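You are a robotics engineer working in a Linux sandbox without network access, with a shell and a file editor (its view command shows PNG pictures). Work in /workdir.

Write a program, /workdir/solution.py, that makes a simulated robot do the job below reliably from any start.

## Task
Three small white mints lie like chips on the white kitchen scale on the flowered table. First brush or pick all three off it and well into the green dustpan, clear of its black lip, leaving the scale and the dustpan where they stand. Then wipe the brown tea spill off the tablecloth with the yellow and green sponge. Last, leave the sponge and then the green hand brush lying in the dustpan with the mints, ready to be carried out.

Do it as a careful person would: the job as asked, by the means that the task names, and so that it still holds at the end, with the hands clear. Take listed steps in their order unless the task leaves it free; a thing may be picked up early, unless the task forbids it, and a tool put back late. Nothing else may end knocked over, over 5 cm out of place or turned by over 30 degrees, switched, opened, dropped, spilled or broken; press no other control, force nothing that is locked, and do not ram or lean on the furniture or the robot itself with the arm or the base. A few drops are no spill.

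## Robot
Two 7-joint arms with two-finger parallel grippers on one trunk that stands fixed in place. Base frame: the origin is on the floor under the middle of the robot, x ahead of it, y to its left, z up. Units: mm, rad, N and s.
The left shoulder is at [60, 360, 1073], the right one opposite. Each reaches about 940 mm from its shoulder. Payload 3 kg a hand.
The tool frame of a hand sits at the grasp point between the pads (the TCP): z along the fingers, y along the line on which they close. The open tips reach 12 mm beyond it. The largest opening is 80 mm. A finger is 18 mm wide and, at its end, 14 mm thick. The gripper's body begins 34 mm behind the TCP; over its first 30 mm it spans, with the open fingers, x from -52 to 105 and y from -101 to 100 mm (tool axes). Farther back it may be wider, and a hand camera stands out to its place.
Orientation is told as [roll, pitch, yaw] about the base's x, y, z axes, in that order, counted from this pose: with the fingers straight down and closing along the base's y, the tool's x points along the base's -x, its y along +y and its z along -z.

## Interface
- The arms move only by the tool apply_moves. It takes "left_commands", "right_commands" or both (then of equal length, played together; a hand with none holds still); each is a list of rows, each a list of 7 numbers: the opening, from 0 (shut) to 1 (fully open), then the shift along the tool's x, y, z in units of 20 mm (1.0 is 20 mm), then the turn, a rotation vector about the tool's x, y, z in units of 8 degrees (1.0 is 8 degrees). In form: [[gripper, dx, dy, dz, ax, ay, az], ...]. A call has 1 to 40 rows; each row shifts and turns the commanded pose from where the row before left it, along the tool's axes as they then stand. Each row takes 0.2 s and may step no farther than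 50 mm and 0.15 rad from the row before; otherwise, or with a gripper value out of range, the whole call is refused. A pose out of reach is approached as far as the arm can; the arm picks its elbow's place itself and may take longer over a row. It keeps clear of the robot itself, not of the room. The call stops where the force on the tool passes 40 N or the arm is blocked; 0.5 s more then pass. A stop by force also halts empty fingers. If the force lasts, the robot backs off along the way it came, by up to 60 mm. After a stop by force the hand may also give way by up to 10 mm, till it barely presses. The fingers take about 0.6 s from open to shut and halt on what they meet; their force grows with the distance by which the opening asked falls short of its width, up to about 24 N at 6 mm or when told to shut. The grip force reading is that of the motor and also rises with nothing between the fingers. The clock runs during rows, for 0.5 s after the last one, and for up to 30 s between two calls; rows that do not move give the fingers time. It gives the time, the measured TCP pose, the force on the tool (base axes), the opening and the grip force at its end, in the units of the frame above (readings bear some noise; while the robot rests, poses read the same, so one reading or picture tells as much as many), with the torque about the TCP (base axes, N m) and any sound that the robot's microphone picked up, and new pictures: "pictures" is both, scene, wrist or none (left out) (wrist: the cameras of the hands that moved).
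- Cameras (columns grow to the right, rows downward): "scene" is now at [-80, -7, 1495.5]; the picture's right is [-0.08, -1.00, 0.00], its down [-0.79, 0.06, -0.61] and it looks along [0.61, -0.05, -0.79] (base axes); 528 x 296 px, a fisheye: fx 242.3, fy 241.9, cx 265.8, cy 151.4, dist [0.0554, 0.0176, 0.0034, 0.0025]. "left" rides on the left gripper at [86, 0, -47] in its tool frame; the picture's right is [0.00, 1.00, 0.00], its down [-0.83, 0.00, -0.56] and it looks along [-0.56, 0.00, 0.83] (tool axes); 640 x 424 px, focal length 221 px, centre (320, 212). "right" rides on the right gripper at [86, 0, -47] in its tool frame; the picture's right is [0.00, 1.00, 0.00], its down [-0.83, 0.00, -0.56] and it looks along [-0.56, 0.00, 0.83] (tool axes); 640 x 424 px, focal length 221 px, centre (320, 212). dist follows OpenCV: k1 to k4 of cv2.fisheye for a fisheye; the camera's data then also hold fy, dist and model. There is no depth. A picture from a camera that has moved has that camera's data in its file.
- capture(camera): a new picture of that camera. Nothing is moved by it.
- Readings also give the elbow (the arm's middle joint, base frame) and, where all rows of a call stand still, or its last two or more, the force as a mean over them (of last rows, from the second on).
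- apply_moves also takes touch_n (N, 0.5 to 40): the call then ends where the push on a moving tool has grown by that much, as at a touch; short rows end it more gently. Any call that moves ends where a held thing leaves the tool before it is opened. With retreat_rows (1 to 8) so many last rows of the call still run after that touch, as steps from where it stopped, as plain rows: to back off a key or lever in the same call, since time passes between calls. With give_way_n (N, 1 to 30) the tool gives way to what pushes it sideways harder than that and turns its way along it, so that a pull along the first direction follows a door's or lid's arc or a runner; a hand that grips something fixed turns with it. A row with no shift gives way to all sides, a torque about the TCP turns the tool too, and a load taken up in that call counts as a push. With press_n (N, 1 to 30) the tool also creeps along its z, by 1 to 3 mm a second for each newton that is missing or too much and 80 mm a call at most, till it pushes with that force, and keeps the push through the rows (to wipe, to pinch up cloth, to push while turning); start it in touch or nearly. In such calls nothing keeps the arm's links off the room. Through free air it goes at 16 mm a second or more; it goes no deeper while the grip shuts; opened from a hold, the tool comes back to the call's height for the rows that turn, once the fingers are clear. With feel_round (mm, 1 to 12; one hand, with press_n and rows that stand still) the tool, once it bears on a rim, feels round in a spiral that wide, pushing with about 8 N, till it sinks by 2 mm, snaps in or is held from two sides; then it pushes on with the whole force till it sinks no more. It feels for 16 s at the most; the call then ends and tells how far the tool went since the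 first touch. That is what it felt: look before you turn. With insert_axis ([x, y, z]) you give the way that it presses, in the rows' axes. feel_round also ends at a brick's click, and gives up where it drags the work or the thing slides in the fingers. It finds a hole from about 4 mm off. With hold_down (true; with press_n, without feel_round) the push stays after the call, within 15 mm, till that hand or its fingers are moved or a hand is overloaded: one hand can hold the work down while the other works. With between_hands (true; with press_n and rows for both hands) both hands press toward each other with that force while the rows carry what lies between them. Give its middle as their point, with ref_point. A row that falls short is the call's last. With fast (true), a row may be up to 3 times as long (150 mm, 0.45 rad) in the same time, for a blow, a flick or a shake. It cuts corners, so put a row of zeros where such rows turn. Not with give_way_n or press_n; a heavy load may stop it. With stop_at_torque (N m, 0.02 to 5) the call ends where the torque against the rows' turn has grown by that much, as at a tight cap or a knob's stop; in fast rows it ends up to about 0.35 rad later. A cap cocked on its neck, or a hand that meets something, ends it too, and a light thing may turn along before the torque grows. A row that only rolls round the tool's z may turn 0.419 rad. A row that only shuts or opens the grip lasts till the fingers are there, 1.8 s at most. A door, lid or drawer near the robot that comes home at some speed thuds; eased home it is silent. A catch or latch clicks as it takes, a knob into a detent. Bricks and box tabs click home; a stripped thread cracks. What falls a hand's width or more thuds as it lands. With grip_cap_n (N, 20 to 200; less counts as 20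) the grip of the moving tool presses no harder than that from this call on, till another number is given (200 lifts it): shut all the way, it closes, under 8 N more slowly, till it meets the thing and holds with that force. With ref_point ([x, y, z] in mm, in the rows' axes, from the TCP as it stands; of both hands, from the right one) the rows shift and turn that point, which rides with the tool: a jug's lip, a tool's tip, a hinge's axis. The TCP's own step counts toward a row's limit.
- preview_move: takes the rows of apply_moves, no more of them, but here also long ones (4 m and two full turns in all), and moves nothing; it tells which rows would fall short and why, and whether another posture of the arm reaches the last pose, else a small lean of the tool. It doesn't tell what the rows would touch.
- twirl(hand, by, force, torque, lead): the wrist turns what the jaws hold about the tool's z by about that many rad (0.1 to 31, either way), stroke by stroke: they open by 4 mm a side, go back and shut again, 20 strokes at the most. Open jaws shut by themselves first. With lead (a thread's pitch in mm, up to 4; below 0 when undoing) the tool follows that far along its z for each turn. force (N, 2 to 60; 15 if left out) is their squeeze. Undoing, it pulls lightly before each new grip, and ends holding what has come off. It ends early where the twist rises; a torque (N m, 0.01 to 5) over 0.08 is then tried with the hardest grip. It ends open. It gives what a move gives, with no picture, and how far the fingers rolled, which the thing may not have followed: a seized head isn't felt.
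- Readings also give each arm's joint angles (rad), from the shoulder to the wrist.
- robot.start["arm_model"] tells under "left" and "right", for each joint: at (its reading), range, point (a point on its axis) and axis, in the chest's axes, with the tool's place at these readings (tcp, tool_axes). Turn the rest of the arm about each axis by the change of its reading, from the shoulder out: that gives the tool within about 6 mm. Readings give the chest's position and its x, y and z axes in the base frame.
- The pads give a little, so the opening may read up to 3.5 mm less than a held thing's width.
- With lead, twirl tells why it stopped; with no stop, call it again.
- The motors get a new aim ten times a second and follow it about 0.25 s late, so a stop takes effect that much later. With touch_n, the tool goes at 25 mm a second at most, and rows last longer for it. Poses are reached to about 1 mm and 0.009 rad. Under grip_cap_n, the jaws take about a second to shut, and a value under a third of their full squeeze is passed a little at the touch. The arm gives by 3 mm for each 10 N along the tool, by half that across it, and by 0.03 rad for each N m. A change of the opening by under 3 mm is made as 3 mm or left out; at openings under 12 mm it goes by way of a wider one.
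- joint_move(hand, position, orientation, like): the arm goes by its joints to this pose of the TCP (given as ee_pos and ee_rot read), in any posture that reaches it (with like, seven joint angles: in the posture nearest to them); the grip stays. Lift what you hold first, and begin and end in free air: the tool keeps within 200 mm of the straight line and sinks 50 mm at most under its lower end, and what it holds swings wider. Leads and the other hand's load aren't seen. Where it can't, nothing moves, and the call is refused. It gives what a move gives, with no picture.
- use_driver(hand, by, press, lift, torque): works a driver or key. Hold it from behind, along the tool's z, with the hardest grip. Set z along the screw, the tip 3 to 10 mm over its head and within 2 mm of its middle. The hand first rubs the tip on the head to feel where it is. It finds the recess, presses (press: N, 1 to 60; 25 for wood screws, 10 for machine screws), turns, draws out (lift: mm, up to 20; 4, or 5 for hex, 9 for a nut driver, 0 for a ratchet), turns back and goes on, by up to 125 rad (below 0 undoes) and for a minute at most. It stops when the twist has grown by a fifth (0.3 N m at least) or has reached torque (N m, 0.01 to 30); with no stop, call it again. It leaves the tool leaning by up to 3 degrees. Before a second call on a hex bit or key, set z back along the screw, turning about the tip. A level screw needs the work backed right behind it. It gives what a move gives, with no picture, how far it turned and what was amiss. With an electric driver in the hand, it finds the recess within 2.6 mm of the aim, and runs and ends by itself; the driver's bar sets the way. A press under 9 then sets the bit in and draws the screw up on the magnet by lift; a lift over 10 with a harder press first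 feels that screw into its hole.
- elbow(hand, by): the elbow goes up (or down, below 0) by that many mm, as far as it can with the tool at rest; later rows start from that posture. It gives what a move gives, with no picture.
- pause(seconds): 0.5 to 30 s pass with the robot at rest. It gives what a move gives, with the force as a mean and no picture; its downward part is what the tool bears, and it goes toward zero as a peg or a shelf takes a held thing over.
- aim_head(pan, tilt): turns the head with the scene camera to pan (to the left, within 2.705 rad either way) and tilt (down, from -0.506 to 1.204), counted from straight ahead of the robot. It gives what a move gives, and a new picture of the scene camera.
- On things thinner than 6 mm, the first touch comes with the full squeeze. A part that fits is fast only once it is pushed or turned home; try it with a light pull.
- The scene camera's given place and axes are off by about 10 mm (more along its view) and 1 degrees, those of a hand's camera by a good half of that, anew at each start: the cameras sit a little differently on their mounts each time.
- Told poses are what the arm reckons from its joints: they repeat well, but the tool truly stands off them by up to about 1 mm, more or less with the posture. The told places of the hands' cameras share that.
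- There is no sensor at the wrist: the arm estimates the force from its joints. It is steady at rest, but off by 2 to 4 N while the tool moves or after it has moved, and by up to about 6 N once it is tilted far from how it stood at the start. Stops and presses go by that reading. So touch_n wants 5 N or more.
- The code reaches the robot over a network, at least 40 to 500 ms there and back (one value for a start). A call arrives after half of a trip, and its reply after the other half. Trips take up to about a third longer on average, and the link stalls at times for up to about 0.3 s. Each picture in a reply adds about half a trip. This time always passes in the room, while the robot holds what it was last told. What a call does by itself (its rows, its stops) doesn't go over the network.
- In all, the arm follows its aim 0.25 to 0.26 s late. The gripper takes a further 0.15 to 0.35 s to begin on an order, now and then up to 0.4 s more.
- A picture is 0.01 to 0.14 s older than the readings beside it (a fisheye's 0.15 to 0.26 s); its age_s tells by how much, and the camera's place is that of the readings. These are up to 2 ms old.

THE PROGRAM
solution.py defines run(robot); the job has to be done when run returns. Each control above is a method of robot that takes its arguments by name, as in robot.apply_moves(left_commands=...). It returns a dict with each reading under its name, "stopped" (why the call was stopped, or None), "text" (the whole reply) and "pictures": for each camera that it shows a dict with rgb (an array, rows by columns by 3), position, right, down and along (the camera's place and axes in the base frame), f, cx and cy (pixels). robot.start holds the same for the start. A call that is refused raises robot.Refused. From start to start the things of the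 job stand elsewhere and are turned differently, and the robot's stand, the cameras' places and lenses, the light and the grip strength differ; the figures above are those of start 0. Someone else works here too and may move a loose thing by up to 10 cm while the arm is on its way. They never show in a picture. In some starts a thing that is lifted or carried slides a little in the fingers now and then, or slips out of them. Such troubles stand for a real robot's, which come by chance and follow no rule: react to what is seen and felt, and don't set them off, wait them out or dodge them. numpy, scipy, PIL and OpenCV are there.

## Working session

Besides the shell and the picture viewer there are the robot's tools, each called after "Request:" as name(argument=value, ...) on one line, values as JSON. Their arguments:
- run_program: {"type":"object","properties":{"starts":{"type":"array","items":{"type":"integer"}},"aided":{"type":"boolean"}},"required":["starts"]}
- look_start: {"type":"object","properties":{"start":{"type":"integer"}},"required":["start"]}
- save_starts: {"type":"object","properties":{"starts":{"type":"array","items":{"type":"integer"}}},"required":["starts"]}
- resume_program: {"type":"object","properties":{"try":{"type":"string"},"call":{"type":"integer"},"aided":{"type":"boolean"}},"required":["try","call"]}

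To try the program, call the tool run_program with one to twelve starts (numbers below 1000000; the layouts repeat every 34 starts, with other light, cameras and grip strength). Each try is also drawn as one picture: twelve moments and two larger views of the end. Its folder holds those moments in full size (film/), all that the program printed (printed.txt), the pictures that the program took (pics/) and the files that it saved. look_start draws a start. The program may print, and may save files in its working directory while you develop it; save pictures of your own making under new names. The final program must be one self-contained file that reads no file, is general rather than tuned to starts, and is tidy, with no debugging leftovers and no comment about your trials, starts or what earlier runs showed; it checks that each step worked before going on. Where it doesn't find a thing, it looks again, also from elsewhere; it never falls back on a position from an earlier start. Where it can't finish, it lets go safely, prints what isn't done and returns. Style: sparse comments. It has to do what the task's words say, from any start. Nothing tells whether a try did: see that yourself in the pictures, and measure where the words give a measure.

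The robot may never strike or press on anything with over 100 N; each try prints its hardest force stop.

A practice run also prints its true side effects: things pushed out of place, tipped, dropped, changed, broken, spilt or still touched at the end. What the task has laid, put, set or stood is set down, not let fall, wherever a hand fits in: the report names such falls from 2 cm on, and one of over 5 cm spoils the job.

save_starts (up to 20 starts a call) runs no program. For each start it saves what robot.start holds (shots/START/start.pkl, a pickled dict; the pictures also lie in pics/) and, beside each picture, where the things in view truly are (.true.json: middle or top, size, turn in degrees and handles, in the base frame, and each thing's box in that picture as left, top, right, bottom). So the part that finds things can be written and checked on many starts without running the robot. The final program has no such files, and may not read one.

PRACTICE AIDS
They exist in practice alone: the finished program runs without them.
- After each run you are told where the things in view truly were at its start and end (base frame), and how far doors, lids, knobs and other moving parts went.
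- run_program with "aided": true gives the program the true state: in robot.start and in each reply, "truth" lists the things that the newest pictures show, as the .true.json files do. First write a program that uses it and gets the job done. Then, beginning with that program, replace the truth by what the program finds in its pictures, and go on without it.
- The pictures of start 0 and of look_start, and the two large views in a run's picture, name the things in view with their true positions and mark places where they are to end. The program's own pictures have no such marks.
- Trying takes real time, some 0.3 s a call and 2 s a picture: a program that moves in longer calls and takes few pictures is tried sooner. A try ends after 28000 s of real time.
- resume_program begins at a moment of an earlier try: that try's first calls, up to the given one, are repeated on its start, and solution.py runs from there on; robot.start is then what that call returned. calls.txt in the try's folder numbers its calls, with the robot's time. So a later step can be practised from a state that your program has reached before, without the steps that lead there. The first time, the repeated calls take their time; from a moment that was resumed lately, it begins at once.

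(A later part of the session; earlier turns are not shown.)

```bash
cd /workdir; ls; cat build.sh; wc -l src/*.py; cat src/a_core.py
```

```text
build.sh
dev
pics
runs
shots
solution.py
src
start0
#!/bin/bash
cd /workdir
{ cat src/a_core.py; cat src/b_see.py; echo; cat src/c_job.py; for f in "$@"; do cat $f; done; } > solution.py
python -c "import ast;ast.parse(open('/workdir/solution.py').read())" && wc -l solution.py
  209 src/a_core.py
  394 src/b_see.py
  510 src/c_job.py
 1113 total
"""Put three mints in the dustpan, wipe up the tea, then leave the sponge and the brush in the pan.

Lengths are in mm and angles in degrees. Both hand cameras are first calibrated on the cloth's
pattern. The things are then found by fitting their shapes to colour maps, and every hand pose is
chosen by its clearance from those shapes.
"""
import contextlib
import functools
import itertools
from dataclasses import dataclass, replace

import cv2
import numpy as np
from scipy import ndimage
from scipy.optimize import least_squares, minimize
from scipy.spatial.transform import Rotation

OPEN = 80.0
TIP = 12.0
DOWN = np.diag([-1.0, 1.0, -1.0])
CAMERA = np.array([86.0, 0.0, -47.0])
UP = np.array([0.0, 0.0, 1.0])
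MIDDLE = np.array([650.0, 0.0, 750.0])


class GiveUp(Exception):
    """A step cannot be finished."""


class Setback(Exception):
    """An attempt went wrong; it is worth looking and trying again."""


def wrap(angle):
    return (angle + 180.0) % 360.0 - 180.0


def turn(yaw):
    c, s = np.cos(np.radians(yaw)), np.sin(np.radians(yaw))
    return np.array([[c, -s, 0.0], [s, c, 0.0], [0.0, 0.0, 1.0]])


def heading(v):
    return float(np.degrees(np.arctan2(v[1], v[0])))


def apart(a, b):
    return float(np.hypot(a[0] - b[0], a[1] - b[1]))


@functools.cache
def outline(x0, x1, y0, y1, z):
    """Points round a level rectangle."""
    xs, ys = (np.linspace(a, b, int(abs(b - a) / 5.0) + 2) for a, b in ((x0, x1), (y0, y1)))
    return np.array([(x, y, z) for x in xs for y in (y0, y1)] + [(x, y, z) for x in (x0, x1) for y in ys])


@functools.cache
def hand_points(gap, shut=None):
    """The parts of the hand that lead the way down, in the tool's frame, with the fingers' way from gap to shut."""
    fingers = [outline(-9, 9, side * (shut or gap) / 2, side * (gap / 2 + thick), z)
               for side in (-1, 1) for z, thick in ((TIP, 14), (-4, 18), (-20, 26))]
    body = [outline(-19, 19, -92, 92, -34), outline(-23, 23, -102, 102, -41),
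            outline(-53, 0, -35, 35, -44), outline(0, 105, -21, 21, -48)]
    return np.concatenate(fingers + body)


@dataclass(frozen=True)
class Pose:
    """A hand pose. The yaw is not wrapped; a positive pitch raises the hand's camera."""
    at: np.ndarray
    yaw: float
    pitch: float = 0.0

    @property
    def axes(self):
        c, s = np.cos(np.radians(self.pitch)), np.sin(np.radians(self.pitch))
        return turn(self.yaw) @ DOWN @ np.array([[c, 0.0, s], [0.0, 1.0, 0.0], [-s, 0.0, c]])

    def world(self, points):
        return points @ self.axes.T + self.at

    def local(self, points):
        return (points - self.at) @ self.axes

    def level(self, z):
        return replace(self, at=np.array([self.at[0], self.at[1], z]))

    def raised(self, dz):
        return self.level(self.at[2] + dz)

    def toward(self, other, t):
        return Pose(self.at + t * (other.at - self.at), self.yaw + t * (other.yaw - self.yaw),
                    self.pitch + t * (other.pitch - self.pitch))


class Arm:
    def __init__(self, robot, name):
        self.robot, self.name, self.reading = robot, name, robot.start
        self.side = 1.0 if name == "left" else -1.0
        model = robot.start["arm_model"][name]
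        joints, tcp = np.array(model["point"]), np.array(model["tcp"])
        tool_z = np.array(model["tool_axes"])[2]
        self.shoulder = joints[0] + robot.start["chest position"]
        self.span = np.linalg.norm(joints[3] - joints[0]) + np.linalg.norm(joints[4] - joints[3])
        self.length = float((tcp - joints[5]) @ tool_z)
        self.crank = float(np.linalg.norm(tcp - joints[5] - self.length * tool_z))
        self.roll_range = np.degrees(model["range"][6])
        self.opening = OPEN
        self.mount, self.cast = np.zeros(6), np.zeros(2)
        self.load = None

    def read(self, key):
        return self.reading[f"{self.name}_{key}"]

    @property
    def gap(self):
        return self.read("finger_gap")

    @property
    def axes(self):
        return Rotation.from_euler("xyz", self.read("ee_rot")).as_matrix() @ DOWN

    @property
    def pose(self):
        at, axes = np.array(self.read("ee_pos")), self.axes
        by_joint = self.bearing(at) + self.side * np.degrees(self.read("joint angles")[6])
        yaw = by_joint + wrap(heading(axes[:, 1]) - 90.0 - by_joint)
        return Pose(at, yaw, float(np.degrees(np.arcsin(axes[2, 0]))))

    @property
    def still(self):
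        return [self.opening / OPEN] + [0.0] * 6

    def bearing(self, point):
        return heading(point - self.shoulder)

    def slack(self, pose):
        """What is left of the arm's reach (mm) or of its wrist's roll (degrees), whichever is less."""
        axes = pose.axes
        to_flange = pose.at - self.length * axes[:, 2] - self.shoulder
        x, y, z = to_flange @ axes
        reach = self.span - np.hypot(np.hypot(x, y) - self.crank, z)
        rough = self.side * (pose.yaw - heading(to_flange))
        roll = rough + wrap(self.side * heading((-x, -y)) - rough)
        return min(reach, roll - self.roll_range[0], self.roll_range[1] - roll)

    def rows(self, path, step):
        rows, last, axes = [], self.pose, self.axes
        at = last.at
        for goal in path:
            swing = np.hypot(goal.yaw - last.yaw, goal.pitch - last.pitch)
            count = int(max(np.linalg.norm(goal.at - last.at) / step, swing / 7.0)) + 1
            for k in range(1, count + 1):
                pose = last.toward(goal, k / count)
                spin = Rotation.from_matrix(axes.T @ pose.axes).as_rotvec(degrees=True)
                shift = (pose.at - at) @ axes
                rows.append([float(v) for v in (self.opening / OPEN, *shift / 20.0, *spin / 8.0)])
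                at, axes = pose.at, pose.axes
            rows.append(self.still)
            last = goal
        return rows + [self.still]

    def send(self, rows, **options):
        for first in range(0, len(rows), 40):
            commands = {f"{self.name}_commands": rows[first:first + 40]}
            self.reading = self.robot.apply_moves(**commands, **options)
            if self.reading["stopped"]:
                break
        return self.reading["stopped"]

    def move(self, *path, step=40.0, **options):
        """Follow the path; returns why the arm stopped, or None."""
        return self.send(self.rows(path, step), **options)

    def arrived(self, goal, within=5.0):
        pose = self.pose
        return np.linalg.norm(pose.at - goal.at) < within and abs(pose.yaw - goal.yaw) < within

    def grip(self, opening, force=20.0):
        self.opening = opening
        self.send([self.still], grip_cap_n=force)

    def raise_elbow(self):
        """The elbow creeps inward over many moves, into the other arm's way."""
        drop = self.shoulder[2] + 290.0 - self.read("elbow")[2]
        if drop > 30.0:
            with contextlib.suppress(self.robot.Refused):
                self.reading = self.robot.elbow(hand=self.name, by=float(drop))

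    def holding(self):
        soft = self.load.thing.shape.name == "sponge"
        return self.read("grip_force") > 2.0 if soft else self.gap > 2.5

    def look(self):
        return View(self, self.robot.capture(camera=self.name)["pictures"][self.name])

    def viewpoint(self, target, yaw, pitch, height):
        """A reachable pose at this height, turned much as asked, that shows the target clear of the fingers."""
        asked = Pose(np.zeros(3), yaw, pitch)
        farthest = Pose(np.zeros(3), self.bearing(target), -15.0)
        for t in np.linspace(0.0, 1.0, 11):
            pose = asked.toward(farthest, t).level(height)
            camera = pose.world(CAMERA)
            ahead = np.tan(np.radians((8.0 if self.load else 22.0) - pose.pitch)) * (camera[2] - target[2])
            pose = replace(pose, at=target - camera - turn(pose.yaw) @ (ahead, 0.0, 0.0)).level(height)
            if self.slack(pose) > 15.0:
                break
        return pose
```

```bash
cd /workdir; cat src/b_see.py
```

```text
def ramp(value, low, high):
    return np.clip((value - low) / (high - low), 0.0, 1.0)


def grid(centre, half, step, z):
    """Points of a level plane; rows run along x and columns along y."""
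    hx, hy = np.broadcast_to(half, 2)
    xs = centre[0] + step * np.arange(-int(hx / step), int(hx / step) + 1)
    ys = centre[1] + step * np.arange(-int(hy / step), int(hy / step) + 1)
    return np.stack(np.broadcast_arrays(xs[:, None], ys[None, :], float(z)), -1)


class View:
    """A hand camera's picture as colour maps that can be read at points in space."""

    def __init__(self, arm, picture):
        self.arm = arm
        self.focal, self.centre = picture["f"], np.array([picture["cx"], picture["cy"]])
        self.told_at = np.array(picture["position"])
        self.told_axes = np.stack([picture["right"], picture["down"], picture["along"]], 1)
        self.logs = np.log(cv2.GaussianBlur(picture["rgb"].astype(np.float32), (0, 0), 0.7) + 4.0)
        self.open = np.zeros(self.logs.shape[:2], np.float32)
        self.open[2:int(self.centre[1] + 0.27 * self.focal), 2:-2] = 1.0
        if arm.load:
            corners = arm.pose.world(arm.load.grasp.local(arm.load.thing.corners(12.0)))
            hidden = self.pixels(corners).clip(-2000, 2000).astype(np.int32)
            cv2.fillConvexPoly(self.open, cv2.convexHull(hidden), 0.0)
        self.maps = self.develop()

    def develop(self):
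        r, g, b = self.logs.transpose(2, 0, 1)
        red, blue = np.stack([r - g, b - g]) - np.float32(self.arm.cast)[:, None, None]
        pink = ramp(red, 0.22, 0.32) * ramp(blue, -0.08, 0.02)
        cloth = (pink * self.open > 0.5) & (red > 0.5)
        light = g - np.median(g[cloth] if cloth.sum() > 500 else g)
        brown = 0.15 * red - blue
        brown -= np.median(brown[cloth] if cloth.sum() > 500 else brown)
        grey = ramp(np.abs(red), 0.22, 0.1) * ramp(np.abs(blue), 0.25, 0.15)
        return {
            "light": light, "red": red, "blue": blue, "pink": pink, "brown": brown, "grey": grey,
            "green": ramp(red, 0.02, -0.14) * ramp(blue, -0.04, -0.14),
            "yellow": ramp(red, -0.1, 0.0) * ramp(red, 0.55, 0.45) * ramp(blue, -0.4, -0.55),
            "white": grey * ramp(light, 0.35, 0.7),
            "pure": ramp(np.abs(red), 0.09, 0.04) * ramp(blue, -0.16, -0.1) * ramp(light, -0.2, 0.0),
            "straw": ramp(red, -0.06, 0.0) * ramp(blue, -0.1, -0.18) * ramp(blue, -0.6, -0.5),
            "black": grey * ramp(light, 0.5, 0.2),
            "solid": 1.0 - ramp(red, 0.0, 0.08) * ramp(blue, -0.16, -0.08) * ramp(light, -0.9, -0.6),
        }

    def frame(self, mount=None):
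        mount = self.arm.mount if mount is None else mount
        axes = self.told_axes @ Rotation.from_rotvec(mount[3:] / 300.0).as_matrix()
        return self.told_at + self.told_axes @ mount[:3], axes

    def pixels(self, points):
        at, axes = self.frame()
        local = (points - at) @ axes
        return self.centre + self.focal * local[..., :2] / np.maximum(local[..., 2:], 1e-3)

    def ground(self, pixels, z, mount=None):
        at, axes = self.frame(mount)
        rays = np.c_[(pixels - self.centre) / self.focal, np.ones(len(pixels))] @ axes.T
        return at + rays * (z - at[2]) / rays[:, 2:]

    def read(self, name, points):
        """The map at a 2-D array of points, NaN where they are out of sight."""
        pixels = np.clip(self.pixels(points), -9.0, 9999.0).astype(np.float32)
        seen = cv2.remap(self.open, pixels, None, cv2.INTER_NEAREST) > 0.5
        return np.where(seen, cv2.remap(self.maps[name], pixels, None, cv2.INTER_LINEAR), np.nan)


def match_cloth(views, z, search):
    """Pixel pairs at which two views show the same patch of the cloth's pattern."""
    plane, half = grid((650.0, 0.0), (330.0, 600.0), 1.5, z), 12
    window, margin = (2 * half + 1,) * 2, half + search
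    images, usable = [], []
    for view in views:
        light = view.read("light", plane)
        images.append(np.exp(np.nan_to_num(light)))
        pink = cv2.blur(np.nan_to_num(view.read("pink", plane)), window)
        usable.append((cv2.blur(np.float32(np.isnan(light)), window) < 1e-3) & (pink > 0.25) & (pink < 0.85))
    pairs = []
    for a, b in itertools.combinations(range(len(views)), 2):
        both = (usable[a] & usable[b])[margin:-margin:16, margin:-margin:16]
        found = []
        for i, j in np.argwhere(both) * 16 + margin:
            fit = cv2.matchTemplate(images[b][i - margin:i + margin + 1, j - margin:j + margin + 1],
                                    images[a][i - half:i + half + 1, j - half:j + half + 1], cv2.TM_CCOEFF_NORMED)
            u, v = np.unravel_index(fit.argmax(), fit.shape)
            if fit[u, v] > 0.88 and 0 < min(u, v) and max(u, v) < 2 * search:
                shift = np.r_[summit(fit, u, v) - search, 0.0]
                found.append((plane[i, j], plane[i, j] + 1.5 * shift))
        if found:
            first, second = np.swapaxes(found, 0, 1)
            pairs.append((views[a], views[a].pixels(first), views[b], views[b].pixels(second)))
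    return pairs


def summit(image, i, j):
    """The place of a peak between the pixels."""
    lines = image[i - 1:i + 2, j], image[i, j - 1:j + 2]
    return np.array([i, j]) + [(a - c) / min(2.0 * (a - 2.0 * b + c), -1e-9) for a, b, c in lines]


def calibrate(arms, views, z):
    """Correct the cameras' mounts so that all views agree on the cloth; returns the table's height."""
    def misfit(x, pairs):
        mounts = dict(zip(arms, x[1:].reshape(-1, 6)))
        gaps = [(a.ground(p, x[0], mounts[a.arm]) - b.ground(q, x[0], mounts[b.arm]))[:, :2].ravel()
                for a, p, b, q in pairs]
        return np.concatenate(gaps + [0.02 * x[1:]])

    for search in (14, 4):
        pairs = match_cloth(views, z, search)
        if sum(len(pair[1]) for pair in pairs) < 60:
            return None
        guess = np.concatenate([[z]] + [arm.mount for arm in arms])
        x = least_squares(misfit, guess, args=(pairs,), loss="cauchy").x
        z = float(x[0])
        for arm, mount in zip(arms, x[1:].reshape(-1, 6)):
            arm.mount = mount
    return z


def balance(arms, views, scale):
    """Take the cameras' colour casts from the white scale."""
    top = scale.world(grid((0.0, 0.0), (70.0, 60.0), 4.0, 18.0))
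    for arm in arms:
        tints = np.array([[view.read(name, top) for view in views if view.arm is arm] for name in ("red", "blue")])
        if np.isfinite(tints[0]).sum() > 100:
            arm.cast += np.nanmedian(tints.reshape(2, -1), axis=1) - (0.0, -0.02)
    for view in views:
        view.maps = view.develop()


def hull(views, name, plane, pick=np.fmin):
    """A colour map on a plane as all views show it (or, with np.fmax, as any does)."""
    return pick.reduce([view.read(name, plane) for view in views])


def layer(name, z, *areas, pick=np.fmin):
    """Probes on one level. An area is (weight, x0, x1, y0, y1) and covers those before it."""
    points = grid((1.0, 1.0), 240.0, 2.0, 0.0).reshape(-1, 3)[:, :2]
    weights = np.zeros(len(points))
    for weight, x0, x1, y0, y1 in areas:
        weights[np.all((points > (x0, y0)) & (points < (x1, y1)), 1)] = weight
    return name, z, pick, points[weights != 0], weights[weights != 0]


@dataclass(frozen=True, eq=False)
class Shape:
    """How a thing looks (layers) and the room it takes (boxes: x0, x1, y0, y1, bottom, top at x0, top at x1)."""
    name: str
    layers: tuple
    boxes: tuple
    period: int = 360
    loose: float = OPEN
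    least: float = 0.62


MINT = Shape("mint", (), ((-7, 7, -7, 7, 0, 6, 6),), loose=26.0)
SCALE = Shape("scale", (
    layer("white", 18, (-2, -120, 120, -94, 94), (1, -110, 110, -84, 84), (-3, 78, 94, 48, 62)),
), ((-110, 110, -85, 85, 0, 18, 18), (74, 98, 43, 67, 18, 22, 22)))
PAN = Shape("dustpan", (
    layer("black", 2, (-1, 156, 224, -130, 130), (1, 168, 214, -120, 120)),
    layer("green", 3, (0.2, 10, 166, -114, 114), (-0.3, 170, 214, -120, 120)),
    layer("green", 47, (-1, -14, 50, -134, 134), (1, -2, 50, -122, 122), (0, -14, 0, -16, 16)),
    layer("green", 57, (-1, -136, -14, -20, 20), (1, -126, -14, -10, 10)),
), ((0, 213, -122, 122, 0, 3, 3), (-3, 13, -123, 123, 0, 47, 47), (-130, 6, -12, 12, 35, 65, 53),
    (0, 50, 119, 123, 0, 47, 47), (50, 200, 119, 123, 0, 47, 3),
    (0, 50, -123, -119, 0, 47, 47), (50, 200, -123, -119, 0, 47, 3)))
SPONGE = Shape("sponge", (
    layer("green", 31, (-1, -56, 56, -42, 42), (1, -44, 44, -30, 30)),
), ((-45, 45, -30, 30, 0, 32, 32),), period=180, loose=74.0, least=0.75)
BRUSH = Shape("brush", (
    layer("green", 54, (-1, -20, 152, -28, 28), (1, -20, 142, -18, 18)),
    layer("green", 68, (-0.8, -152, -24, -20, 20), (1.5, -140, -24, -10, 10)),
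    layer("solid", 20, (0.5, -6, 130, -14, 14), (-0.3, -140, -30, -14, 14)),
), ((-20, 142, -19, 19, 0, 63, 61), (-142, -20, -11, 11, 53, 78, 70)), loose=54.0)

# Green on green, the sponge and the brush are known by what slanted views show of their sides.
SPONGE_SIDES = replace(SPONGE, layers=(
    layer("yellow", 13, (-0.3, -70, 70, -55, 55), (0, -55, 55, -40, 40), (1, -48, 48, -33, 33), (0, -42, 42, -27, 27),
          pick=np.fmax),), least=0.5)
BRISTLES = replace(BRUSH, layers=(
    layer("straw", 15, (-0.3, -40, 162, -50, 50), (0, -24, 146, -34, 34), (1, -4, 126, -14, 14), pick=np.fmax),
    layer("green", 68, (0.3, -140, -24, -10, 10))), least=0.78)


@dataclass(frozen=True, eq=False)
class Thing:
    shape: Shape
    at: np.ndarray
    yaw: float
    score: float = 1.0

    @property
    def base(self):
        return replace(self, shape=replace(self.shape, boxes=self.shape.boxes[:1]))

    def world(self, points):
        return np.asarray(points, float) @ turn(self.yaw).T + self.at

    def local(self, points):
        return (points - self.at) @ turn(self.yaw)

    def corners(self, margin):
        return self.world([corner for x0, x1, y0, y1, bottom, *tops in self.shape.boxes for corner in itertools.product(
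            (x0 - margin, x1 + margin), (y0 - margin, y1 + margin), (bottom, max(tops)))])

    def underside(self):
        return self.world(np.concatenate([outline(x0, x1, y0 * part, y1 * part, z)
                                          for x0, x1, y0, y1, z, *_ in self.shape.boxes for part in (0.3, 1.0)]))

    def top(self, points, margin=0.0):
        """The thing's height at these points when it is widened by the margin."""
        x, y, _ = self.local(points).T
        top = np.full(len(points), -np.inf)
        for x0, x1, y0, y1, _, z0, z1 in self.shape.boxes:
            inside = (x > x0 - margin) & (x < x1 + margin) & (y > y0 - margin) & (y < y1 + margin)
            top = np.where(inside, np.maximum(top, np.interp(x, (x0, x1), (z0, z1))), top)
        return top + self.at[2]

    def distance(self, points, floor):
        """The points' distance from those parts of the thing that rise above the floor."""
        x, y, z = self.local(points).T
        distance = np.full(len(points), np.inf)
        for x0, x1, y0, y1, _, z0, z1 in self.shape.boxes:
            if self.at[2] + max(z0, z1) > floor:
                aside = np.hypot(x - x.clip(x0, x1), y - y.clip(y0, y1))
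                above = z - np.interp(x, (x0, x1), (z0, z1))
                distance = np.minimum(distance, np.hypot(aside, above.clip(0.0)))
        return distance


@dataclass(frozen=True)
class Load:
    """A thing as it was grasped, with the hand's pose at that time."""
    thing: Thing
    grasp: Pose

    def placed(self, pose):
        spin = pose.yaw - self.grasp.yaw
        return replace(self.thing, at=pose.at + turn(spin) @ (self.thing.at - self.grasp.at), yaw=self.thing.yaw + spin)

    def poses(self, at, yaw):
        """The hand poses, whole turns apart, that put the thing there."""
        spins = wrap(yaw - self.thing.yaw) + np.array([-360.0, 0.0, 360.0])
        at = at + turn(spins[0]) @ (self.grasp.at - self.thing.at)
        return [Pose(at, self.grasp.yaw + spin, self.grasp.pitch) for spin in spins]


def fit(shape, views, centre, half):
    """The best place for the shape within `half` of the centre; its score is 1 for a perfect match."""
    def evidence(middle, reach, step):
        planes = [grid(middle, reach, step, centre[2] + z) for _, z, *_ in shape.layers]
        images = [np.nan_to_num(2.0 * hull(views, name, plane, pick) - 1.0)
                  for (name, _, pick, *_), plane in zip(shape.layers, planes)]
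        return planes[0], images

    size = max(np.linalg.norm(points, axis=1).max() for *_, points, _ in shape.layers)
    rim = int(size / 4.0) + 1
    plane, images = evidence(centre, np.add(half, 4.0 * rim), 4.0)
    best = (-np.inf,)
    for yaw in range(0, shape.period, 4):
        total = 0.0
        for image, (*_, points, weights) in zip(images, shape.layers):
            kernel = np.zeros((2 * rim + 1,) * 2, np.float32)
            np.add.at(kernel, tuple(np.rint(points @ turn(yaw)[:2, :2].T / 4.0).astype(int).T + rim), weights)
            total = total + cv2.matchTemplate(image, kernel, cv2.TM_CCORR)
        i, j = np.unravel_index(total.argmax(), total.shape)
        best = max(best, (total[i, j], *plane[i + rim, j + rim, :2], yaw))

    plane, sharp = evidence(best[1:3], size + 15.0, 1.0)
    soft = [cv2.GaussianBlur(image, (0, 0), 2.0) for image in sharp]

    def score(change, images):
        x, y, yaw = change + best[1:]
        return sum(weights @ ndimage.map_coordinates(
            image, (points @ turn(yaw)[:2, :2].T + (x, y) - plane[0, 0, :2]).T, order=1)
            for image, (*_, points, weights) in zip(images, shape.layers))

    change = minimize(lambda c: -score(c, soft), np.zeros(3), method="Nelder-Mead",
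                      options={"initial_simplex": 3.0 * np.eye(4)[:, :3] - 0.75, "xatol": 0.1, "fatol": 1.0}).x
    x, y, yaw = change + best[1:]
    whole = sum(np.abs(weights).sum() for *_, weights in shape.layers)
    return Thing(shape, np.array([x, y, centre[2]]), wrap(yaw), score(change, sharp) / whole)


def rim_contrast(view, plane, radii=(4.5, 8.0)):
    """How much brighter it is at the inner radius than at the outer, in 12 directions from the least to the most."""
    light = view.read("light", plane)
    contrast = []
    for angle in range(0, 360, 30):
        way = turn(angle)[1::-1, 0]
        inner, outer = (cv2.warpAffine(light, np.c_[np.eye(2), radius * way], light.shape[::-1], borderValue=np.nan)
                        for radius in radii)
        contrast.append(inner - outer)
    return np.sort(np.nan_to_num(contrast), axis=0)


def peaks(image, plane):
    """The plane's points at which the image peaks above 1, with their values; a flat peak counts at its middle."""
    shape = image + 0.2 * cv2.GaussianBlur(image, (0, 0), 2.5)
    places = np.argwhere(((shape == ndimage.maximum_filter(shape, 15)) & (image > 1.0))[1:-1, 1:-1]) + 1
    return [(plane[0, 0] + np.r_[summit(shape, i, j), 0.0], float(image[i, j])) for i, j in places]


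def heights(things, plane, table, margin=0.0):
    """The height of the table and of what stands on it, at the plane's points."""
    tops = [thing.top(plane.reshape(-1, 3), margin) for thing in things]
    return np.max([np.full(plane[..., 0].size, table), *tops], axis=0).reshape(plane.shape[:2])


def in_sight(view, things, plane):
    """Which of the plane's points no thing hides from the view."""
    ray = view.frame()[0] - plane
    ray /= ray[..., 2:]
    return np.all([heights(things, plane + z * ray, 0.0, 4.0) < plane[..., 2] + z for z in (6, 12, 25, 45, 60)], 0)


def disc_score(view, plane):
    """Mints on white, which show only by the shadow round them; 1 is enough."""
    grey = cv2.blur(np.nan_to_num(view.read("grey", plane)), (7, 7))
    return rim_contrast(view, plane)[:4].clip(-0.08, 0.2).mean(0) * grey / 0.07


def spot_score(view, plane, colour):
    """Mints on a coloured ground, flat or on edge; 1 is enough."""
    white = cv2.blur(np.nan_to_num(view.read(colour, plane)), (3, 3))
    return cv2.blur(rim_contrast(view, plane, (1.5, 9.0))[:4].clip(-0.08, 0.4).mean(0) * white, (3, 3)) / 0.24


def find_mints(views, things, table, centre, half):
    """Mints that two views agree on, on the cloth and on the flat tops of things, the clearest first."""
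    scorers = {0: lambda view, plane: spot_score(view, plane, "pure") * in_sight(view, things, plane),
               3: functools.partial(spot_score, colour="grey"),
               18: disc_score,
               32: functools.partial(spot_score, colour="pure")}
    support = heights([thing.base for thing in things], grid(centre, half, 1.0, table), table)
    mints = []
    for level, score in scorers.items():
        plane = grid(centre, half, 1.0, table + level + 6.0)
        here = np.abs(support - table - level) < 1.0
        if here.any():
            agreed = np.sort([score(view, plane) for view in views], axis=0)[-2] * here
            mints += [Thing(MINT, at - 6.0 * UP, 0.0, value) for at, value in peaks(agreed, plane)]
    mints.sort(key=lambda mint: -mint.score)
    return [mint for k, mint in enumerate(mints) if distinct(mint, mints[:k])]


def distinct(mint, others):
    """Whether the mint is none of the others, not even one seen aslant against another level."""
    return all(apart(mint.at, other.at) > 11.0 + 0.4 * abs(mint.at[2] - other.at[2]) for other in others)


def mint_gone(mint, view, things):
    """Whether the view shows the mint's place without the mint."""
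    plane = grid(mint.at, 10.0, 1.0, mint.at[2] + 6.0)
    return in_sight(view, things, plane)[5:-5, 5:-5].all() and rim_contrast(view, plane)[-4, 9:12, 9:12].max() < 0.08


def tea_map(views, things, plane):
    """How brown the bare cloth is, NaN where it is hidden or out of sight."""
    bare = heights(things, plane, 0.0, 6.0) < plane[..., 2]
    maps = [np.where(bare & in_sight(view, things, plane), view.read("brown", plane), np.nan) for view in views]
    return np.ma.median(np.ma.masked_invalid(maps), axis=0).filled(np.nan)


def find_spill(views, things, table):
    """The points of the largest patch of browned cloth that has clean cloth round it."""
    plane = grid(MIDDLE, (240.0, 420.0), 3.0, table)
    brown = tea_map(views, things, plane)
    pink = np.nan_to_num(hull(views, "pink", plane, np.fmax))
    red = np.nan_to_num(hull(views, "red", plane, np.fmax))
    labels, count = ndimage.label(ndimage.binary_opening(brown > 0.12, iterations=2))
    best, spill = 120.0, None
    for patch in (labels == k for k in range(1, count + 1)):
        rim = ndimage.binary_dilation(patch, iterations=5) & ~ndimage.binary_dilation(patch, iterations=2)
        clean = np.mean(np.abs(brown[rim]) < 0.08) * ramp(pink[rim].mean(), 0.1, 0.4)
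        weight = clean ** 2 * np.sum((np.abs(brown[patch] - 0.28) < 0.12) & (np.abs(red[patch] - 0.7) < 0.25))
        if weight > best:
            best, spill = weight, plane[patch]
    return spill


def still_there(thing, view):
    """Whether the view shows something other than cloth where the thing's top should be."""
    x0, x1, y0, y1, _, z, _ = thing.shape.boxes[0]
    top = grid(((x0 + x1) / 2, 0.0), (0.42 * (x1 - x0), 0.38 * (y1 - y0)), 2.0, 0.9 * z)
    solid = view.read("solid", thing.world(top))
    return np.sum(solid < 0.3) <= 0.06 * np.isfinite(solid).sum()
```

```bash
cd /workdir; cat src/c_job.py
```

```text
# Directions (yaw from the arm's bearing, pitch) from which things are looked at, in turn.
SIGHTS = ((0, 28), (-80, 14), (100, 22), (40, 0), (160, 20), (-40, 24), (70, 8))
SLANTS = ((-80, -10), (0, -10), (80, -10), (160, -10))
# Ways to pinch a mint: the hand's pitch, and the mint's place along the fingertips' edge and between them.
UPRIGHT = ((0, 0, 0), (8, 0, 0), (-8, 0, 0))
CENTRED = UPRIGHT + ((0, 4, 0), (0, -4, 0), (16, -4, 0), (26, -5, 0))
RAKING = tuple(itertools.product((0,), (0, 5, -5), (12, -12, 22, -22, 31, -31)))
# Places in the pan: from its back wall, from its middle toward the robot's side, and the yaw.
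MINT_WAY = ((-140.0, 72.0), (-10.0, 102.0))
SPONGE_PLACE = (121.0, -56.0, 76.0)
BRUSH_PLACE = (74.0, 32.0, -104.0)


def swept(poses, hand, load):
    """For each pose, the points of the hand and of its load that could meet something."""
    points = np.concatenate([hand, load.grasp.local(load.thing.underside())]) if load else hand
    return np.array([pose.world(points) for pose in poses])


def pinches(arm, places, stances):
    """(pose, cost) options that stand the fingertips on one of the (point, cost) places."""
    easy, options = arm.bearing(places[0][0]) - 45.0 * arm.side, []
    for swing, (pitch, along, across) in itertools.product(range(-160, 161, 8), stances):
        tips = Pose(np.zeros(3), easy + swing, pitch).world(np.array([(x, across, TIP) for x in (along, -9, 9)]))
        offset = np.r_[tips[0, :2], tips[:, 2].min()]
        extra = np.abs([swing, pitch, along, across]) @ (0.004, 0.3, 0.8, 0.1)
        options += [(Pose(at - offset, easy + swing, pitch), cost + extra) for at, cost in places]
    return options


def terraces(need):
    """Heights at or above those needed that rise and then fall in a few clear steps."""
    def falling(part):
        ahead = np.maximum.accumulate(part[::-1])[::-1]
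        return list(itertools.accumulate(ahead, lambda z, lower: lower if lower < z - 12.0 else z))

    peak = np.argmax(need)
    return np.array(falling(need[peak::-1])[:0:-1] + falling(need[peak:]))


class Job:
    def __init__(self, robot):
        self.robot = robot
        self.left, self.right = Arm(robot, "left"), Arm(robot, "right")
        self.arm = self.left
        self.table = MIDDLE[2]
        self.sights = itertools.cycle(SIGHTS)
        self.things = {}
        self.mints, self.handled, self.last_mint = [], [], None
        self.spill = self.tea = None

    # Moving

    def obstacles(self):
        return [*self.things.values(), *self.mints]

    def room(self, poses, hand, floor, load=None):
        """For each pose, the clearance of the hand and its load from all that rises above the floor."""
        points = swept(poses, hand, load)
        distances = [thing.distance(points.reshape(-1, 3), floor + 1.0) for thing in self.obstacles()]
        return np.min(distances, axis=0).reshape(len(poses), -1).min(1)

    def choose(self, arm, options, hand, floor, load=None, enough=12.0):
        """Of (pose, cost) options, the reachable pose with the most clearance for its cost."""
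        best, merit = None, -np.inf
        for pose, cost in sorted(options, key=lambda option: option[1]):
            if enough - cost <= merit:
                break
            if arm.slack(pose) > 6.0 and arm.slack(pose.raised(70.0)) > 6.0:
                room = min(self.room([pose], hand, floor, load)[0], enough)
                if room > 2.0 and room - cost > merit:
                    best, merit = pose, room - cost
        return best

    def go(self, goal, **options):
        """Move straight to the goal, minding the load; returns why the hand stopped short, or None."""
        arm = self.arm
        for _ in range(8):
            stopped = arm.move(goal, **options)
            shifted = "left the tool" in (stopped or "")
            if shifted:
                arm.send([arm.still] * 5)
            if arm.load and not arm.holding():
                raise Setback(f"the {arm.load.thing.shape.name} slipped out")
            if not shifted:
                break
        return stopped

    def lowest(self, poses):
        """For each pose, the least height at which the hand and its load pass over what stands there."""
        points = swept([pose.level(0.0) for pose in poses], hand_points(self.arm.opening), self.arm.load)
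        return (heights(self.obstacles(), points, self.table + 16.0, 12.0) - points[..., 2]).max(1) + 6.0

    def route(self, goal):
        """The corners of a way to the goal over whatever stands between; a load is kept as low as that allows."""
        arm, start = self.arm, self.arm.pose
        count = int(apart(start.at, goal.at) / 10.0 + abs(goal.yaw - start.yaw) / 5.0) + 2
        way = [start.toward(goal, t) for t in np.linspace(0.0, 1.0, count)]
        need = ndimage.maximum_filter1d(self.lowest(way), 3).clip(min(start.at[2], goal.at[2]))
        if not arm.load:
            z = max(need.max(), self.table + 110.0)
            return [pose.level(z) for pose in (start, goal) if pose.at[2] < z] + [goal]
        z = terraces(need)
        steps = [way[k + (z[k + 1] < z[k])].level(level) for k in np.flatnonzero(np.diff(z)) for level in z[k:k + 2]]
        return [start.level(z[0]), *steps, goal.level(z[-1]), goal]

    def travel(self, goal):
        arm = self.arm
        for corner in self.route(goal):
            if not arm.arrived(corner, 2.0) and self.go(corner, step=24.0 if arm.load else 40.0):
                raise Setback(f"the {arm.name} hand met something on its way")

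    def lower(self, goal, early, force=6.0):
        """Go straight down to the goal or to a touch, which must not come more than `early` above it."""
        arm = self.arm
        near = goal.raised(early + 8.0)
        if arm.arrived(near, 3.0) or not self.go(near, step=4.0, touch_n=force + 2.0):
            self.go(goal, step=1.5, touch_n=force)
        if arm.pose.at[2] > goal.at[2] + early or apart(arm.pose.at, goal.at) > 5.0:
            raise Setback(f"the {arm.name} hand did not get down")

    def rise(self, by):
        self.arm.move(self.arm.pose.raised(by), step=15.0)

    def park(self, arm):
        rest = Pose(np.array([350.0, arm.side * 500.0, 1080.0]), 0.0)
        if not arm.arrived(rest, 20.0):
            arm.move(arm.pose.level(max(arm.pose.at[2], self.table + 190.0)), rest)
            arm.raise_elbow()

    def use(self, arm):
        self.park(self.right if arm is self.left else self.left)
        self.arm = arm

    def release(self, z):
        """Open the hand, and take its load to be below it, at this height."""
        arm = self.arm
        thing, held = arm.load.placed(arm.pose), arm.holding()
        thing, arm.load = replace(thing, at=np.array([*thing.at[:2], z])), None
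        arm.grip(thing.shape.loose)
        if thing.shape is not MINT:
            self.things[thing.shape.name] = thing
        elif held:
            self.mints.append(thing)
            self.handled.append(thing.at)
        else:
            self.last_mint = thing.at
        self.rise(60.0)

    def put_back(self):
        load = self.arm.load
        self.travel(load.grasp.raised(40.0))
        self.go(load.grasp.raised(-3.0), step=2.0, touch_n=8.0)
        self.release(load.thing.at[2])

    # Looking

    def observe(self, target, count, height, sights=None):
        """Views of the target; unless they are given, their directions differ from call to call."""
        arm, views = self.arm, []
        sights = [(arm.bearing(target) - arm.side * yaw, pitch)
                  for yaw, pitch in itertools.islice(sights or self.sights, count)]
        sights.sort(reverse=bool(arm.pose.yaw > np.mean(sights, axis=0)[0]))
        for yaw, pitch in sights:
            self.travel(arm.viewpoint(target, yaw, pitch, self.table + height))
            views.append(arm.look())
        return views

    def sweep(self, height):
        views = []
        for arm, y in ((self.left, 130.0), (self.right, -190.0)):
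            self.use(arm)
            views += self.observe(np.array([610.0, y, self.table]), 4, height)
        return views

    def survey(self):
        views = []
        for height in (260.0, 310.0, 220.0):
            views += self.sweep(height)
            table = calibrate((self.left, self.right), views, self.table)
            if table is None:
                continue
            self.table = table
            if self.recognise(SCALE, views):
                balance((self.left, self.right), views, self.things["scale"])
            if all([self.recognise(shape, views) for shape in (SCALE, PAN, SPONGE, BRUSH)]):
                self.spill = self.tea = find_spill(views, self.things.values(), table)
                if self.spill is not None:
                    return
        missing = {"scale", "dustpan", "sponge", "brush"} - set(self.things)
        raise GiveUp(f"cannot find the {', '.join(missing) or 'tea'}")

    def recognise(self, shape, views, centre=MIDDLE, half=(280.0, 460.0)):
        found = fit(shape, views, np.array([*centre[:2], self.table]), half)
        if found.score > shape.least:
            self.things[shape.name] = found
        return found.score > shape.least

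    def locate(self, shape, sides):
        """Find a thing afresh: where it was last seen, else anywhere on the table."""
        last, arm = self.things[shape.name].at, self.arm
        if not (self.recognise(shape, self.observe(last, 3, 220.0))
                or self.recognise(sides, self.observe(last, 4, 190.0, SLANTS))
                or self.recognise(shape, self.sweep(280.0))):
            raise Setback(f"cannot see the {shape.name}")
        self.use(arm)
        return self.things[shape.name]

    def look_for_mints(self, centre, height=170.0, half=135.0):
        self.use(self.left if centre[1] > 60.0 and not self.left.load else self.right)
        seen = find_mints(self.observe(centre, 3, height), self.things.values(), self.table, centre, half)
        seen = [mint for mint in seen if self.binned(mint) or self.tries(mint) < 4]
        elsewhere = [mint for mint in self.mints if np.abs(mint.at - centre)[:2].max() > half - 5.0]
        self.mints = (elsewhere + [mint for mint in seen if distinct(mint, elsewhere)])[:3]

    # The mints

    def in_pan(self, x, y, yaw=0.0):
        """A place and yaw on the pan's floor: x from its back wall, y from its middle toward the robot's side."""
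        pan = self.things["dustpan"]
        side = np.sign(pan.local(np.zeros(3))[1])
        return pan.world((x, side * y, 3.0)), pan.yaw + side * yaw

    def spare(self, at):
        """The point's distance from where the sponge and the brush's head will lie."""
        return min(Thing(shape, *self.in_pan(*place)).base.distance(at[None], 0.0)[0]
                   for shape, place in ((SPONGE, SPONGE_PLACE), (BRUSH, BRUSH_PLACE)))

    def binned(self, mint):
        x, y, z = self.things["dustpan"].local(mint.at)
        return 0.0 < x < 125.0 and abs(y) < 120.0 and z < 10.0

    def tries(self, mint):
        """How often a hand has gone for a mint at this place or set one down there."""
        return sum(apart(mint.at, place) < 8.0 for place in self.handled)

    def mint_place(self, arm):
        """A pose that sets a mint into the pan's near back corner."""
        places = []
        for x, y in itertools.product(range(26, 101, 6), range(44, 105, 6)):
            at = self.in_pan(x, y)[0]
            spare = self.spare(at)
            if spare > 12.0 and all(apart(at, mint.at) > 19.0 for mint in self.mints):
                places.append((at + 3.5 * UP, 0.03 * x + 0.3 * max(32.0 - spare, 0.0)))
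        options = pinches(arm, places, UPRIGHT) if places else []
        return self.choose(arm, options, hand_points(MINT.loose, 13.0), self.table + 3.0, enough=6.0)

    def mint_grasp(self, mint):
        """The arm, pose and opening for a mint. Where it is hemmed in, one finger of the open hand rakes it out."""
        arms = [arm for arm in (self.right, self.left) if not arm.load and self.mint_place(arm)]
        for (opening, stances), arm in itertools.product(((36.0, CENTRED), (26.0, CENTRED), (OPEN, RAKING)), arms):
            options = pinches(arm, [(mint.at + 3.3 * UP, 0.0)], stances)
            grasp = self.choose(arm, options, hand_points(opening, 13.0), mint.at[2])
            if grasp:
                return arm, grasp, opening
        raise Setback("a mint lies where the hands cannot get at it")

    def pick_mint(self, mint):
        self.mints.remove(mint)
        self.handled.append(mint.at)
        self.last_mint = mint.at
        arm, grasp, opening = self.mint_grasp(mint)
        self.use(arm)
        arm.opening = opening
        self.travel(grasp.raised(38.0))
        if mint_gone(mint, arm.look(), self.things.values()):
            raise Setback("the mint is no longer there")
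        self.lower(grasp.raised(-4.0), 4.5)
        # Fingers that press on the surface jam as they shut.
        self.rise(min(arm.pose.at[2] - grasp.at[2] + 4.2, 1.5))
        arm.grip(0.0)
        if not 2.5 < arm.gap < 14.0:
            arm.grip(opening)
            raise Setback("the fingers missed the mint")
        pose = arm.pose
        arm.load = Load(replace(mint, at=mint.at - pose.local(mint.at)[1] * pose.axes[:, 1]), pose)

    def put_mint(self):
        arm, goal = self.arm, self.mint_place(self.arm)
        for x, y in MINT_WAY:
            if self.things["dustpan"].local(arm.pose.at)[0] < x - 30.0:
                bend = replace(arm.pose.toward(goal, 0.6), at=self.in_pan(x, y)[0])
                self.travel(bend.level(self.lowest([bend])[0]))
        self.travel(goal.raised(14.0))
        self.lower(goal, 6.0)
        self.release(self.table + 3.0)

    def scan(self, centres, height=170.0):
        """Look at one place after another until three mints are known."""
        for centre in centres:
            if len(self.mints) < 3:
                self.look_for_mints(centre, height)
        return len(self.mints) == 3

    def search_mints(self):
        scale, pan = self.things["scale"].at, self.in_pan(90.0, 0.0)[0]
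        last = scale if self.last_mint is None else self.last_mint
        likely = [last, scale, pan] if apart(last, scale) > 60.0 else [scale, pan]
        area = [(scale + pan) / 2 + (x, y, 0.0) for x in (-60.0, 110.0) for y in (-280.0, -90.0, 90.0, 280.0)]
        if self.scan(likely):
            return
        if not self.left.load:
            if self.scan(sorted(area, key=lambda centre: apart(centre, last)), 215.0):
                return
            # A mint may lie too close to the sponge to be seen or taken.
            self.take_sponge()
            self.handled = [mint.at for mint in self.mints if self.binned(mint)]
        if not self.scan([self.left.load.thing.at, *likely]):
            raise GiveUp("a mint cannot be found or reached")

    def clear_mints(self):
        for _ in range(8):
            self.search_mints()
            strays = [mint for mint in self.mints if not (self.binned(mint) and self.tries(mint))]
            if strays:
                self.pick_mint(min(strays, key=lambda mint: apart(mint.at, self.things["dustpan"].at)))
                self.put_mint()
            else:
                self.look_for_mints(self.in_pan(80.0, 0.0)[0])
                if sum(map(self.binned, self.mints)) == 3:
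                    return
        raise Setback("not all mints are seen in the dustpan")

    # The sponge and the brush

    def grasp(self, thing, options, opening, closed):
        arm = self.arm
        options = [(pose, cost + abs(pose.yaw + 30.0) / 100.0) for pose, cost in options]
        pose = self.choose(arm, options, hand_points(opening), thing.at[2])
        if pose is None:
            raise GiveUp(f"the {thing.shape.name} lies where the hand cannot get at it")
        arm.opening = opening
        self.travel(pose.raised(60.0))
        if not still_there(thing, arm.look()):
            raise Setback(f"the {thing.shape.name} has moved")
        self.lower(pose, 4.0)
        arm.grip(closed, 40.0)
        # The pads draw the thing into line with the hand.
        pose = arm.pose
        yaw = thing.yaw + wrap(2.0 * (pose.yaw - thing.yaw)) / 2.0
        at = pose.level(thing.at[2]).at - turn(yaw) @ (thing.local(pose.at)[0], 0.0, 0.0)
        arm.load = Load(replace(self.things.pop(thing.shape.name), at=at, yaw=yaw), pose)
        if not arm.holding():
            raise Setback(f"the fingers missed the {thing.shape.name}")

    def take_sponge(self):
        self.use(self.left)
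        if not self.arm.load:
            sponge = self.locate(SPONGE, SPONGE_SIDES)
            options = [(Pose(sponge.world((x, 0.0, z)), sponge.yaw + spin + twist), 0.2 * (abs(x) + abs(twist)) + 1.5 * (z - 26))
                       for x in range(-18, 19, 6) for z in (26, 30, 34)
                       for spin in range(-360, 361, 180) for twist in range(-15, 16, 5)]
            self.grasp(sponge, options, OPEN, 40.0)

    def strokes_along(self, tea, yaw, broadside):
        """Parallel strokes, clear of all things, that rub the most of the tea; and the share that they miss."""
        arm, frame = self.arm, Thing(SPONGE, tea.mean(0), yaw)
        length, width = (30.0, 45.0) if broadside else (45.0, 30.0)
        u, v, _ = frame.local(tea).T
        along, strokes = np.arange(u.min() - 24.0, u.max() + 25.0, 8.0), []
        for lane in np.arange(v.min() - 8.0, v.max() + 9.0, 6.0):
            places = frame.world([(x, lane, -3.0) for x in along])
            poses = [max(arm.load.poses(at, yaw + 90.0 * broadside), key=arm.slack) for at in places]
            free = np.array([arm.slack(pose) > 8.0 for pose in poses])
            if free.any():
                free &= self.room(poses, hand_points(arm.opening), self.table, arm.load) > 6.0
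            for (run,) in ndimage.find_objects(ndimage.label(free)[0]):
                first, last = along[run][[0, -1]]
                rubbed = ramp(np.minimum(last, u + length) - np.maximum(first, u - length), 2.0, 25.0)
                strokes.append((poses[run][0], poses[run][-1], rubbed * ramp(width - np.abs(v - lane), 1.0, 7.0)))
        chosen, wet = [], np.ones(len(tea))
        while strokes and len(chosen) < 3:
            start, end, rubbed = strokes.pop(np.argmax([np.minimum(wet, stroke[2]).sum() for stroke in strokes]))
            if np.minimum(wet, rubbed).mean() < 0.002:
                break
            chosen.append((start, end))
            wet = (wet - rubbed).clip(0.0)
        return chosen, wet.mean()

    def plan_strokes(self, tea):
        plans = [self.strokes_along(tea, yaw, broadside) for yaw in range(0, 360, 15) for broadside in (False, True)]
        costs = [missed + sum(0.005 + abs(start.yaw - self.arm.pose.yaw) / 2e4 for start, _ in strokes)
                 for strokes, missed in plans]
        return plans[np.argmin(costs)][0]

    def tea_left(self):
        """The points of the spill and its surroundings that are still brown."""
        middle = self.spill.mean(0)
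        plane = grid(middle, np.abs(self.spill - middle)[:, :2].max(0) + 25.0, 2.0, self.table)
        wetted = tuple(np.rint((self.spill - plane[0, 0])[:, :2].T / 2.0).astype(int))
        views = []
        for _ in range(5):
            views += self.observe(middle, 1, 125.0)
            brown = tea_map(views, self.things.values(), plane)
            if len(views) > 1 and np.isnan(brown[wetted]).mean() < 0.01:
                return plane[ndimage.binary_opening(brown > 0.1, np.ones((2, 2)))]
        raise Setback("cannot see the whole of the spill")

    def wipe(self):
        self.take_sponge()
        for _ in range(5):
            strokes = self.plan_strokes(self.tea)
            if not strokes:
                raise GiveUp("the sponge cannot get at the tea")
            for start, end in strokes:
                self.travel(start.raised(24.0))
                self.lower(start.raised(-5.0), 14.0)
                z = self.arm.pose.at[2] - 3.0
                start, end = start.level(z), end.level(z)
                if any(self.go(pose, step=10.0) for pose in (start, end, start, end, start)):
                    raise Setback("a stroke was stopped")
            self.tea = self.tea_left()
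            if len(self.tea) < 5:
                return
        raise GiveUp("some tea does not come off")

    def set_down(self, place):
        """Set the load down in the pan, as near to its place as there is room."""
        arm, load = self.arm, self.arm.load
        options = [(pose, 0.25 * np.hypot(x, y) + 0.15 * abs(spin))
                   for x in range(-24, 25, 4) for y in range(-12, 25, 4) for spin in range(-16, 17, 4)
                   for yaw in range(0, 360, load.thing.shape.period)
                   for pose in load.poses(*self.in_pan(*np.add(place, (x, y, yaw + spin))))]
        goal = self.choose(arm, options, hand_points(load.thing.shape.loose), self.table + 3.0, load, 9.0)
        if goal is None:
            raise GiveUp(f"there is no room for the {load.thing.shape.name} in the dustpan")
        self.travel(goal.raised(16.0))
        self.lower(goal.raised(-8.0), 16.0, 8.0)
        self.release(self.table + 3.0)

    def over_pan(self, thing, margin=0.0):
        """Whether the middle of the thing's base is well within the pan's walls and lip, or nearly so."""
        x, y, _ = self.things["dustpan"].local(thing.world((np.mean(thing.shape.boxes[0][:2]), 0.0, 0.0)))
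        return 25.0 - margin < x < 145.0 + margin and abs(y) < 90.0 + margin

    def seen_in_pan(self, sides):
        middle = self.in_pan(100.0, 0.0)[0]
        views = self.observe(middle, 4, 180.0, SLANTS)
        return self.recognise(sides, views, middle, 140.0) and self.over_pan(self.things[sides.name])

    def stow_sponge(self):
        self.take_sponge()
        self.set_down(SPONGE_PLACE)
        if not self.seen_in_pan(SPONGE_SIDES):
            raise Setback("the sponge is not seen in the dustpan")

    def take_brush(self):
        self.use(self.left)
        brush = self.locate(BRUSH, BRUSH)
        options = [(Pose(brush.world((x, 0.0, 53.0)), brush.yaw + spin, pitch), 0.1 * abs(x - 35) + 0.2 * abs(pitch))
                   for x in range(5, 81, 10) for pitch in (0, -6, 6, -12, 12, 20) for spin in range(-360, 361, 180)]
        self.grasp(brush, options, 62.0, 0.0)

    def stow_brush(self):
        if self.over_pan(self.things["brush"], 40.0) and self.seen_in_pan(BRISTLES):
            return
        self.take_brush()
        self.set_down(BRUSH_PLACE)
        if not self.seen_in_pan(BRISTLES):
            raise Setback("the brush is not seen in the dustpan")

    # The whole job

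    def recover(self):
        """Get the hand empty and clear, ready to look again."""
        arm = self.arm
        if arm.load and arm.holding():
            try:
                return self.put_back()
            except Setback:
                if arm.holding():
                    self.arm.move(arm.pose.level(self.table + TIP), step=2.0, touch_n=6.0)
        if arm.load:
            self.release(self.table)
        else:
            self.rise(40.0)

    def attempt(self, step, tries):
        for _ in range(tries):
            try:
                return step()
            except Setback as setback:
                print(f"Setback: {setback}")
                self.recover()
        raise GiveUp("there were too many setbacks")

    def withdraw(self):
        for arm in (self.right, self.left):
            if arm.load:
                self.use(arm)
                self.recover()
        self.park(self.left)
        self.park(self.right)


def run(robot):
    job = Job(robot)
    steps = [("finding the things", job.survey, 2),
             ("putting the mints in the dustpan", job.clear_mints, 20),
             ("wiping up the tea", job.wipe, 6),
             ("leaving the sponge in the dustpan", job.stow_sponge, 6),
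             ("leaving the brush in the dustpan", job.stow_brush, 6)]
    try:
        while steps:
            job.attempt(*steps[0][1:])
            print(f"Done: {steps.pop(0)[0]}")
    except (GiveUp, robot.Refused) as reason:
        print(f"Stopped, as {reason}. Not done: {'; '.join(name for name, *_ in steps)}.")
    job.withdraw()
```

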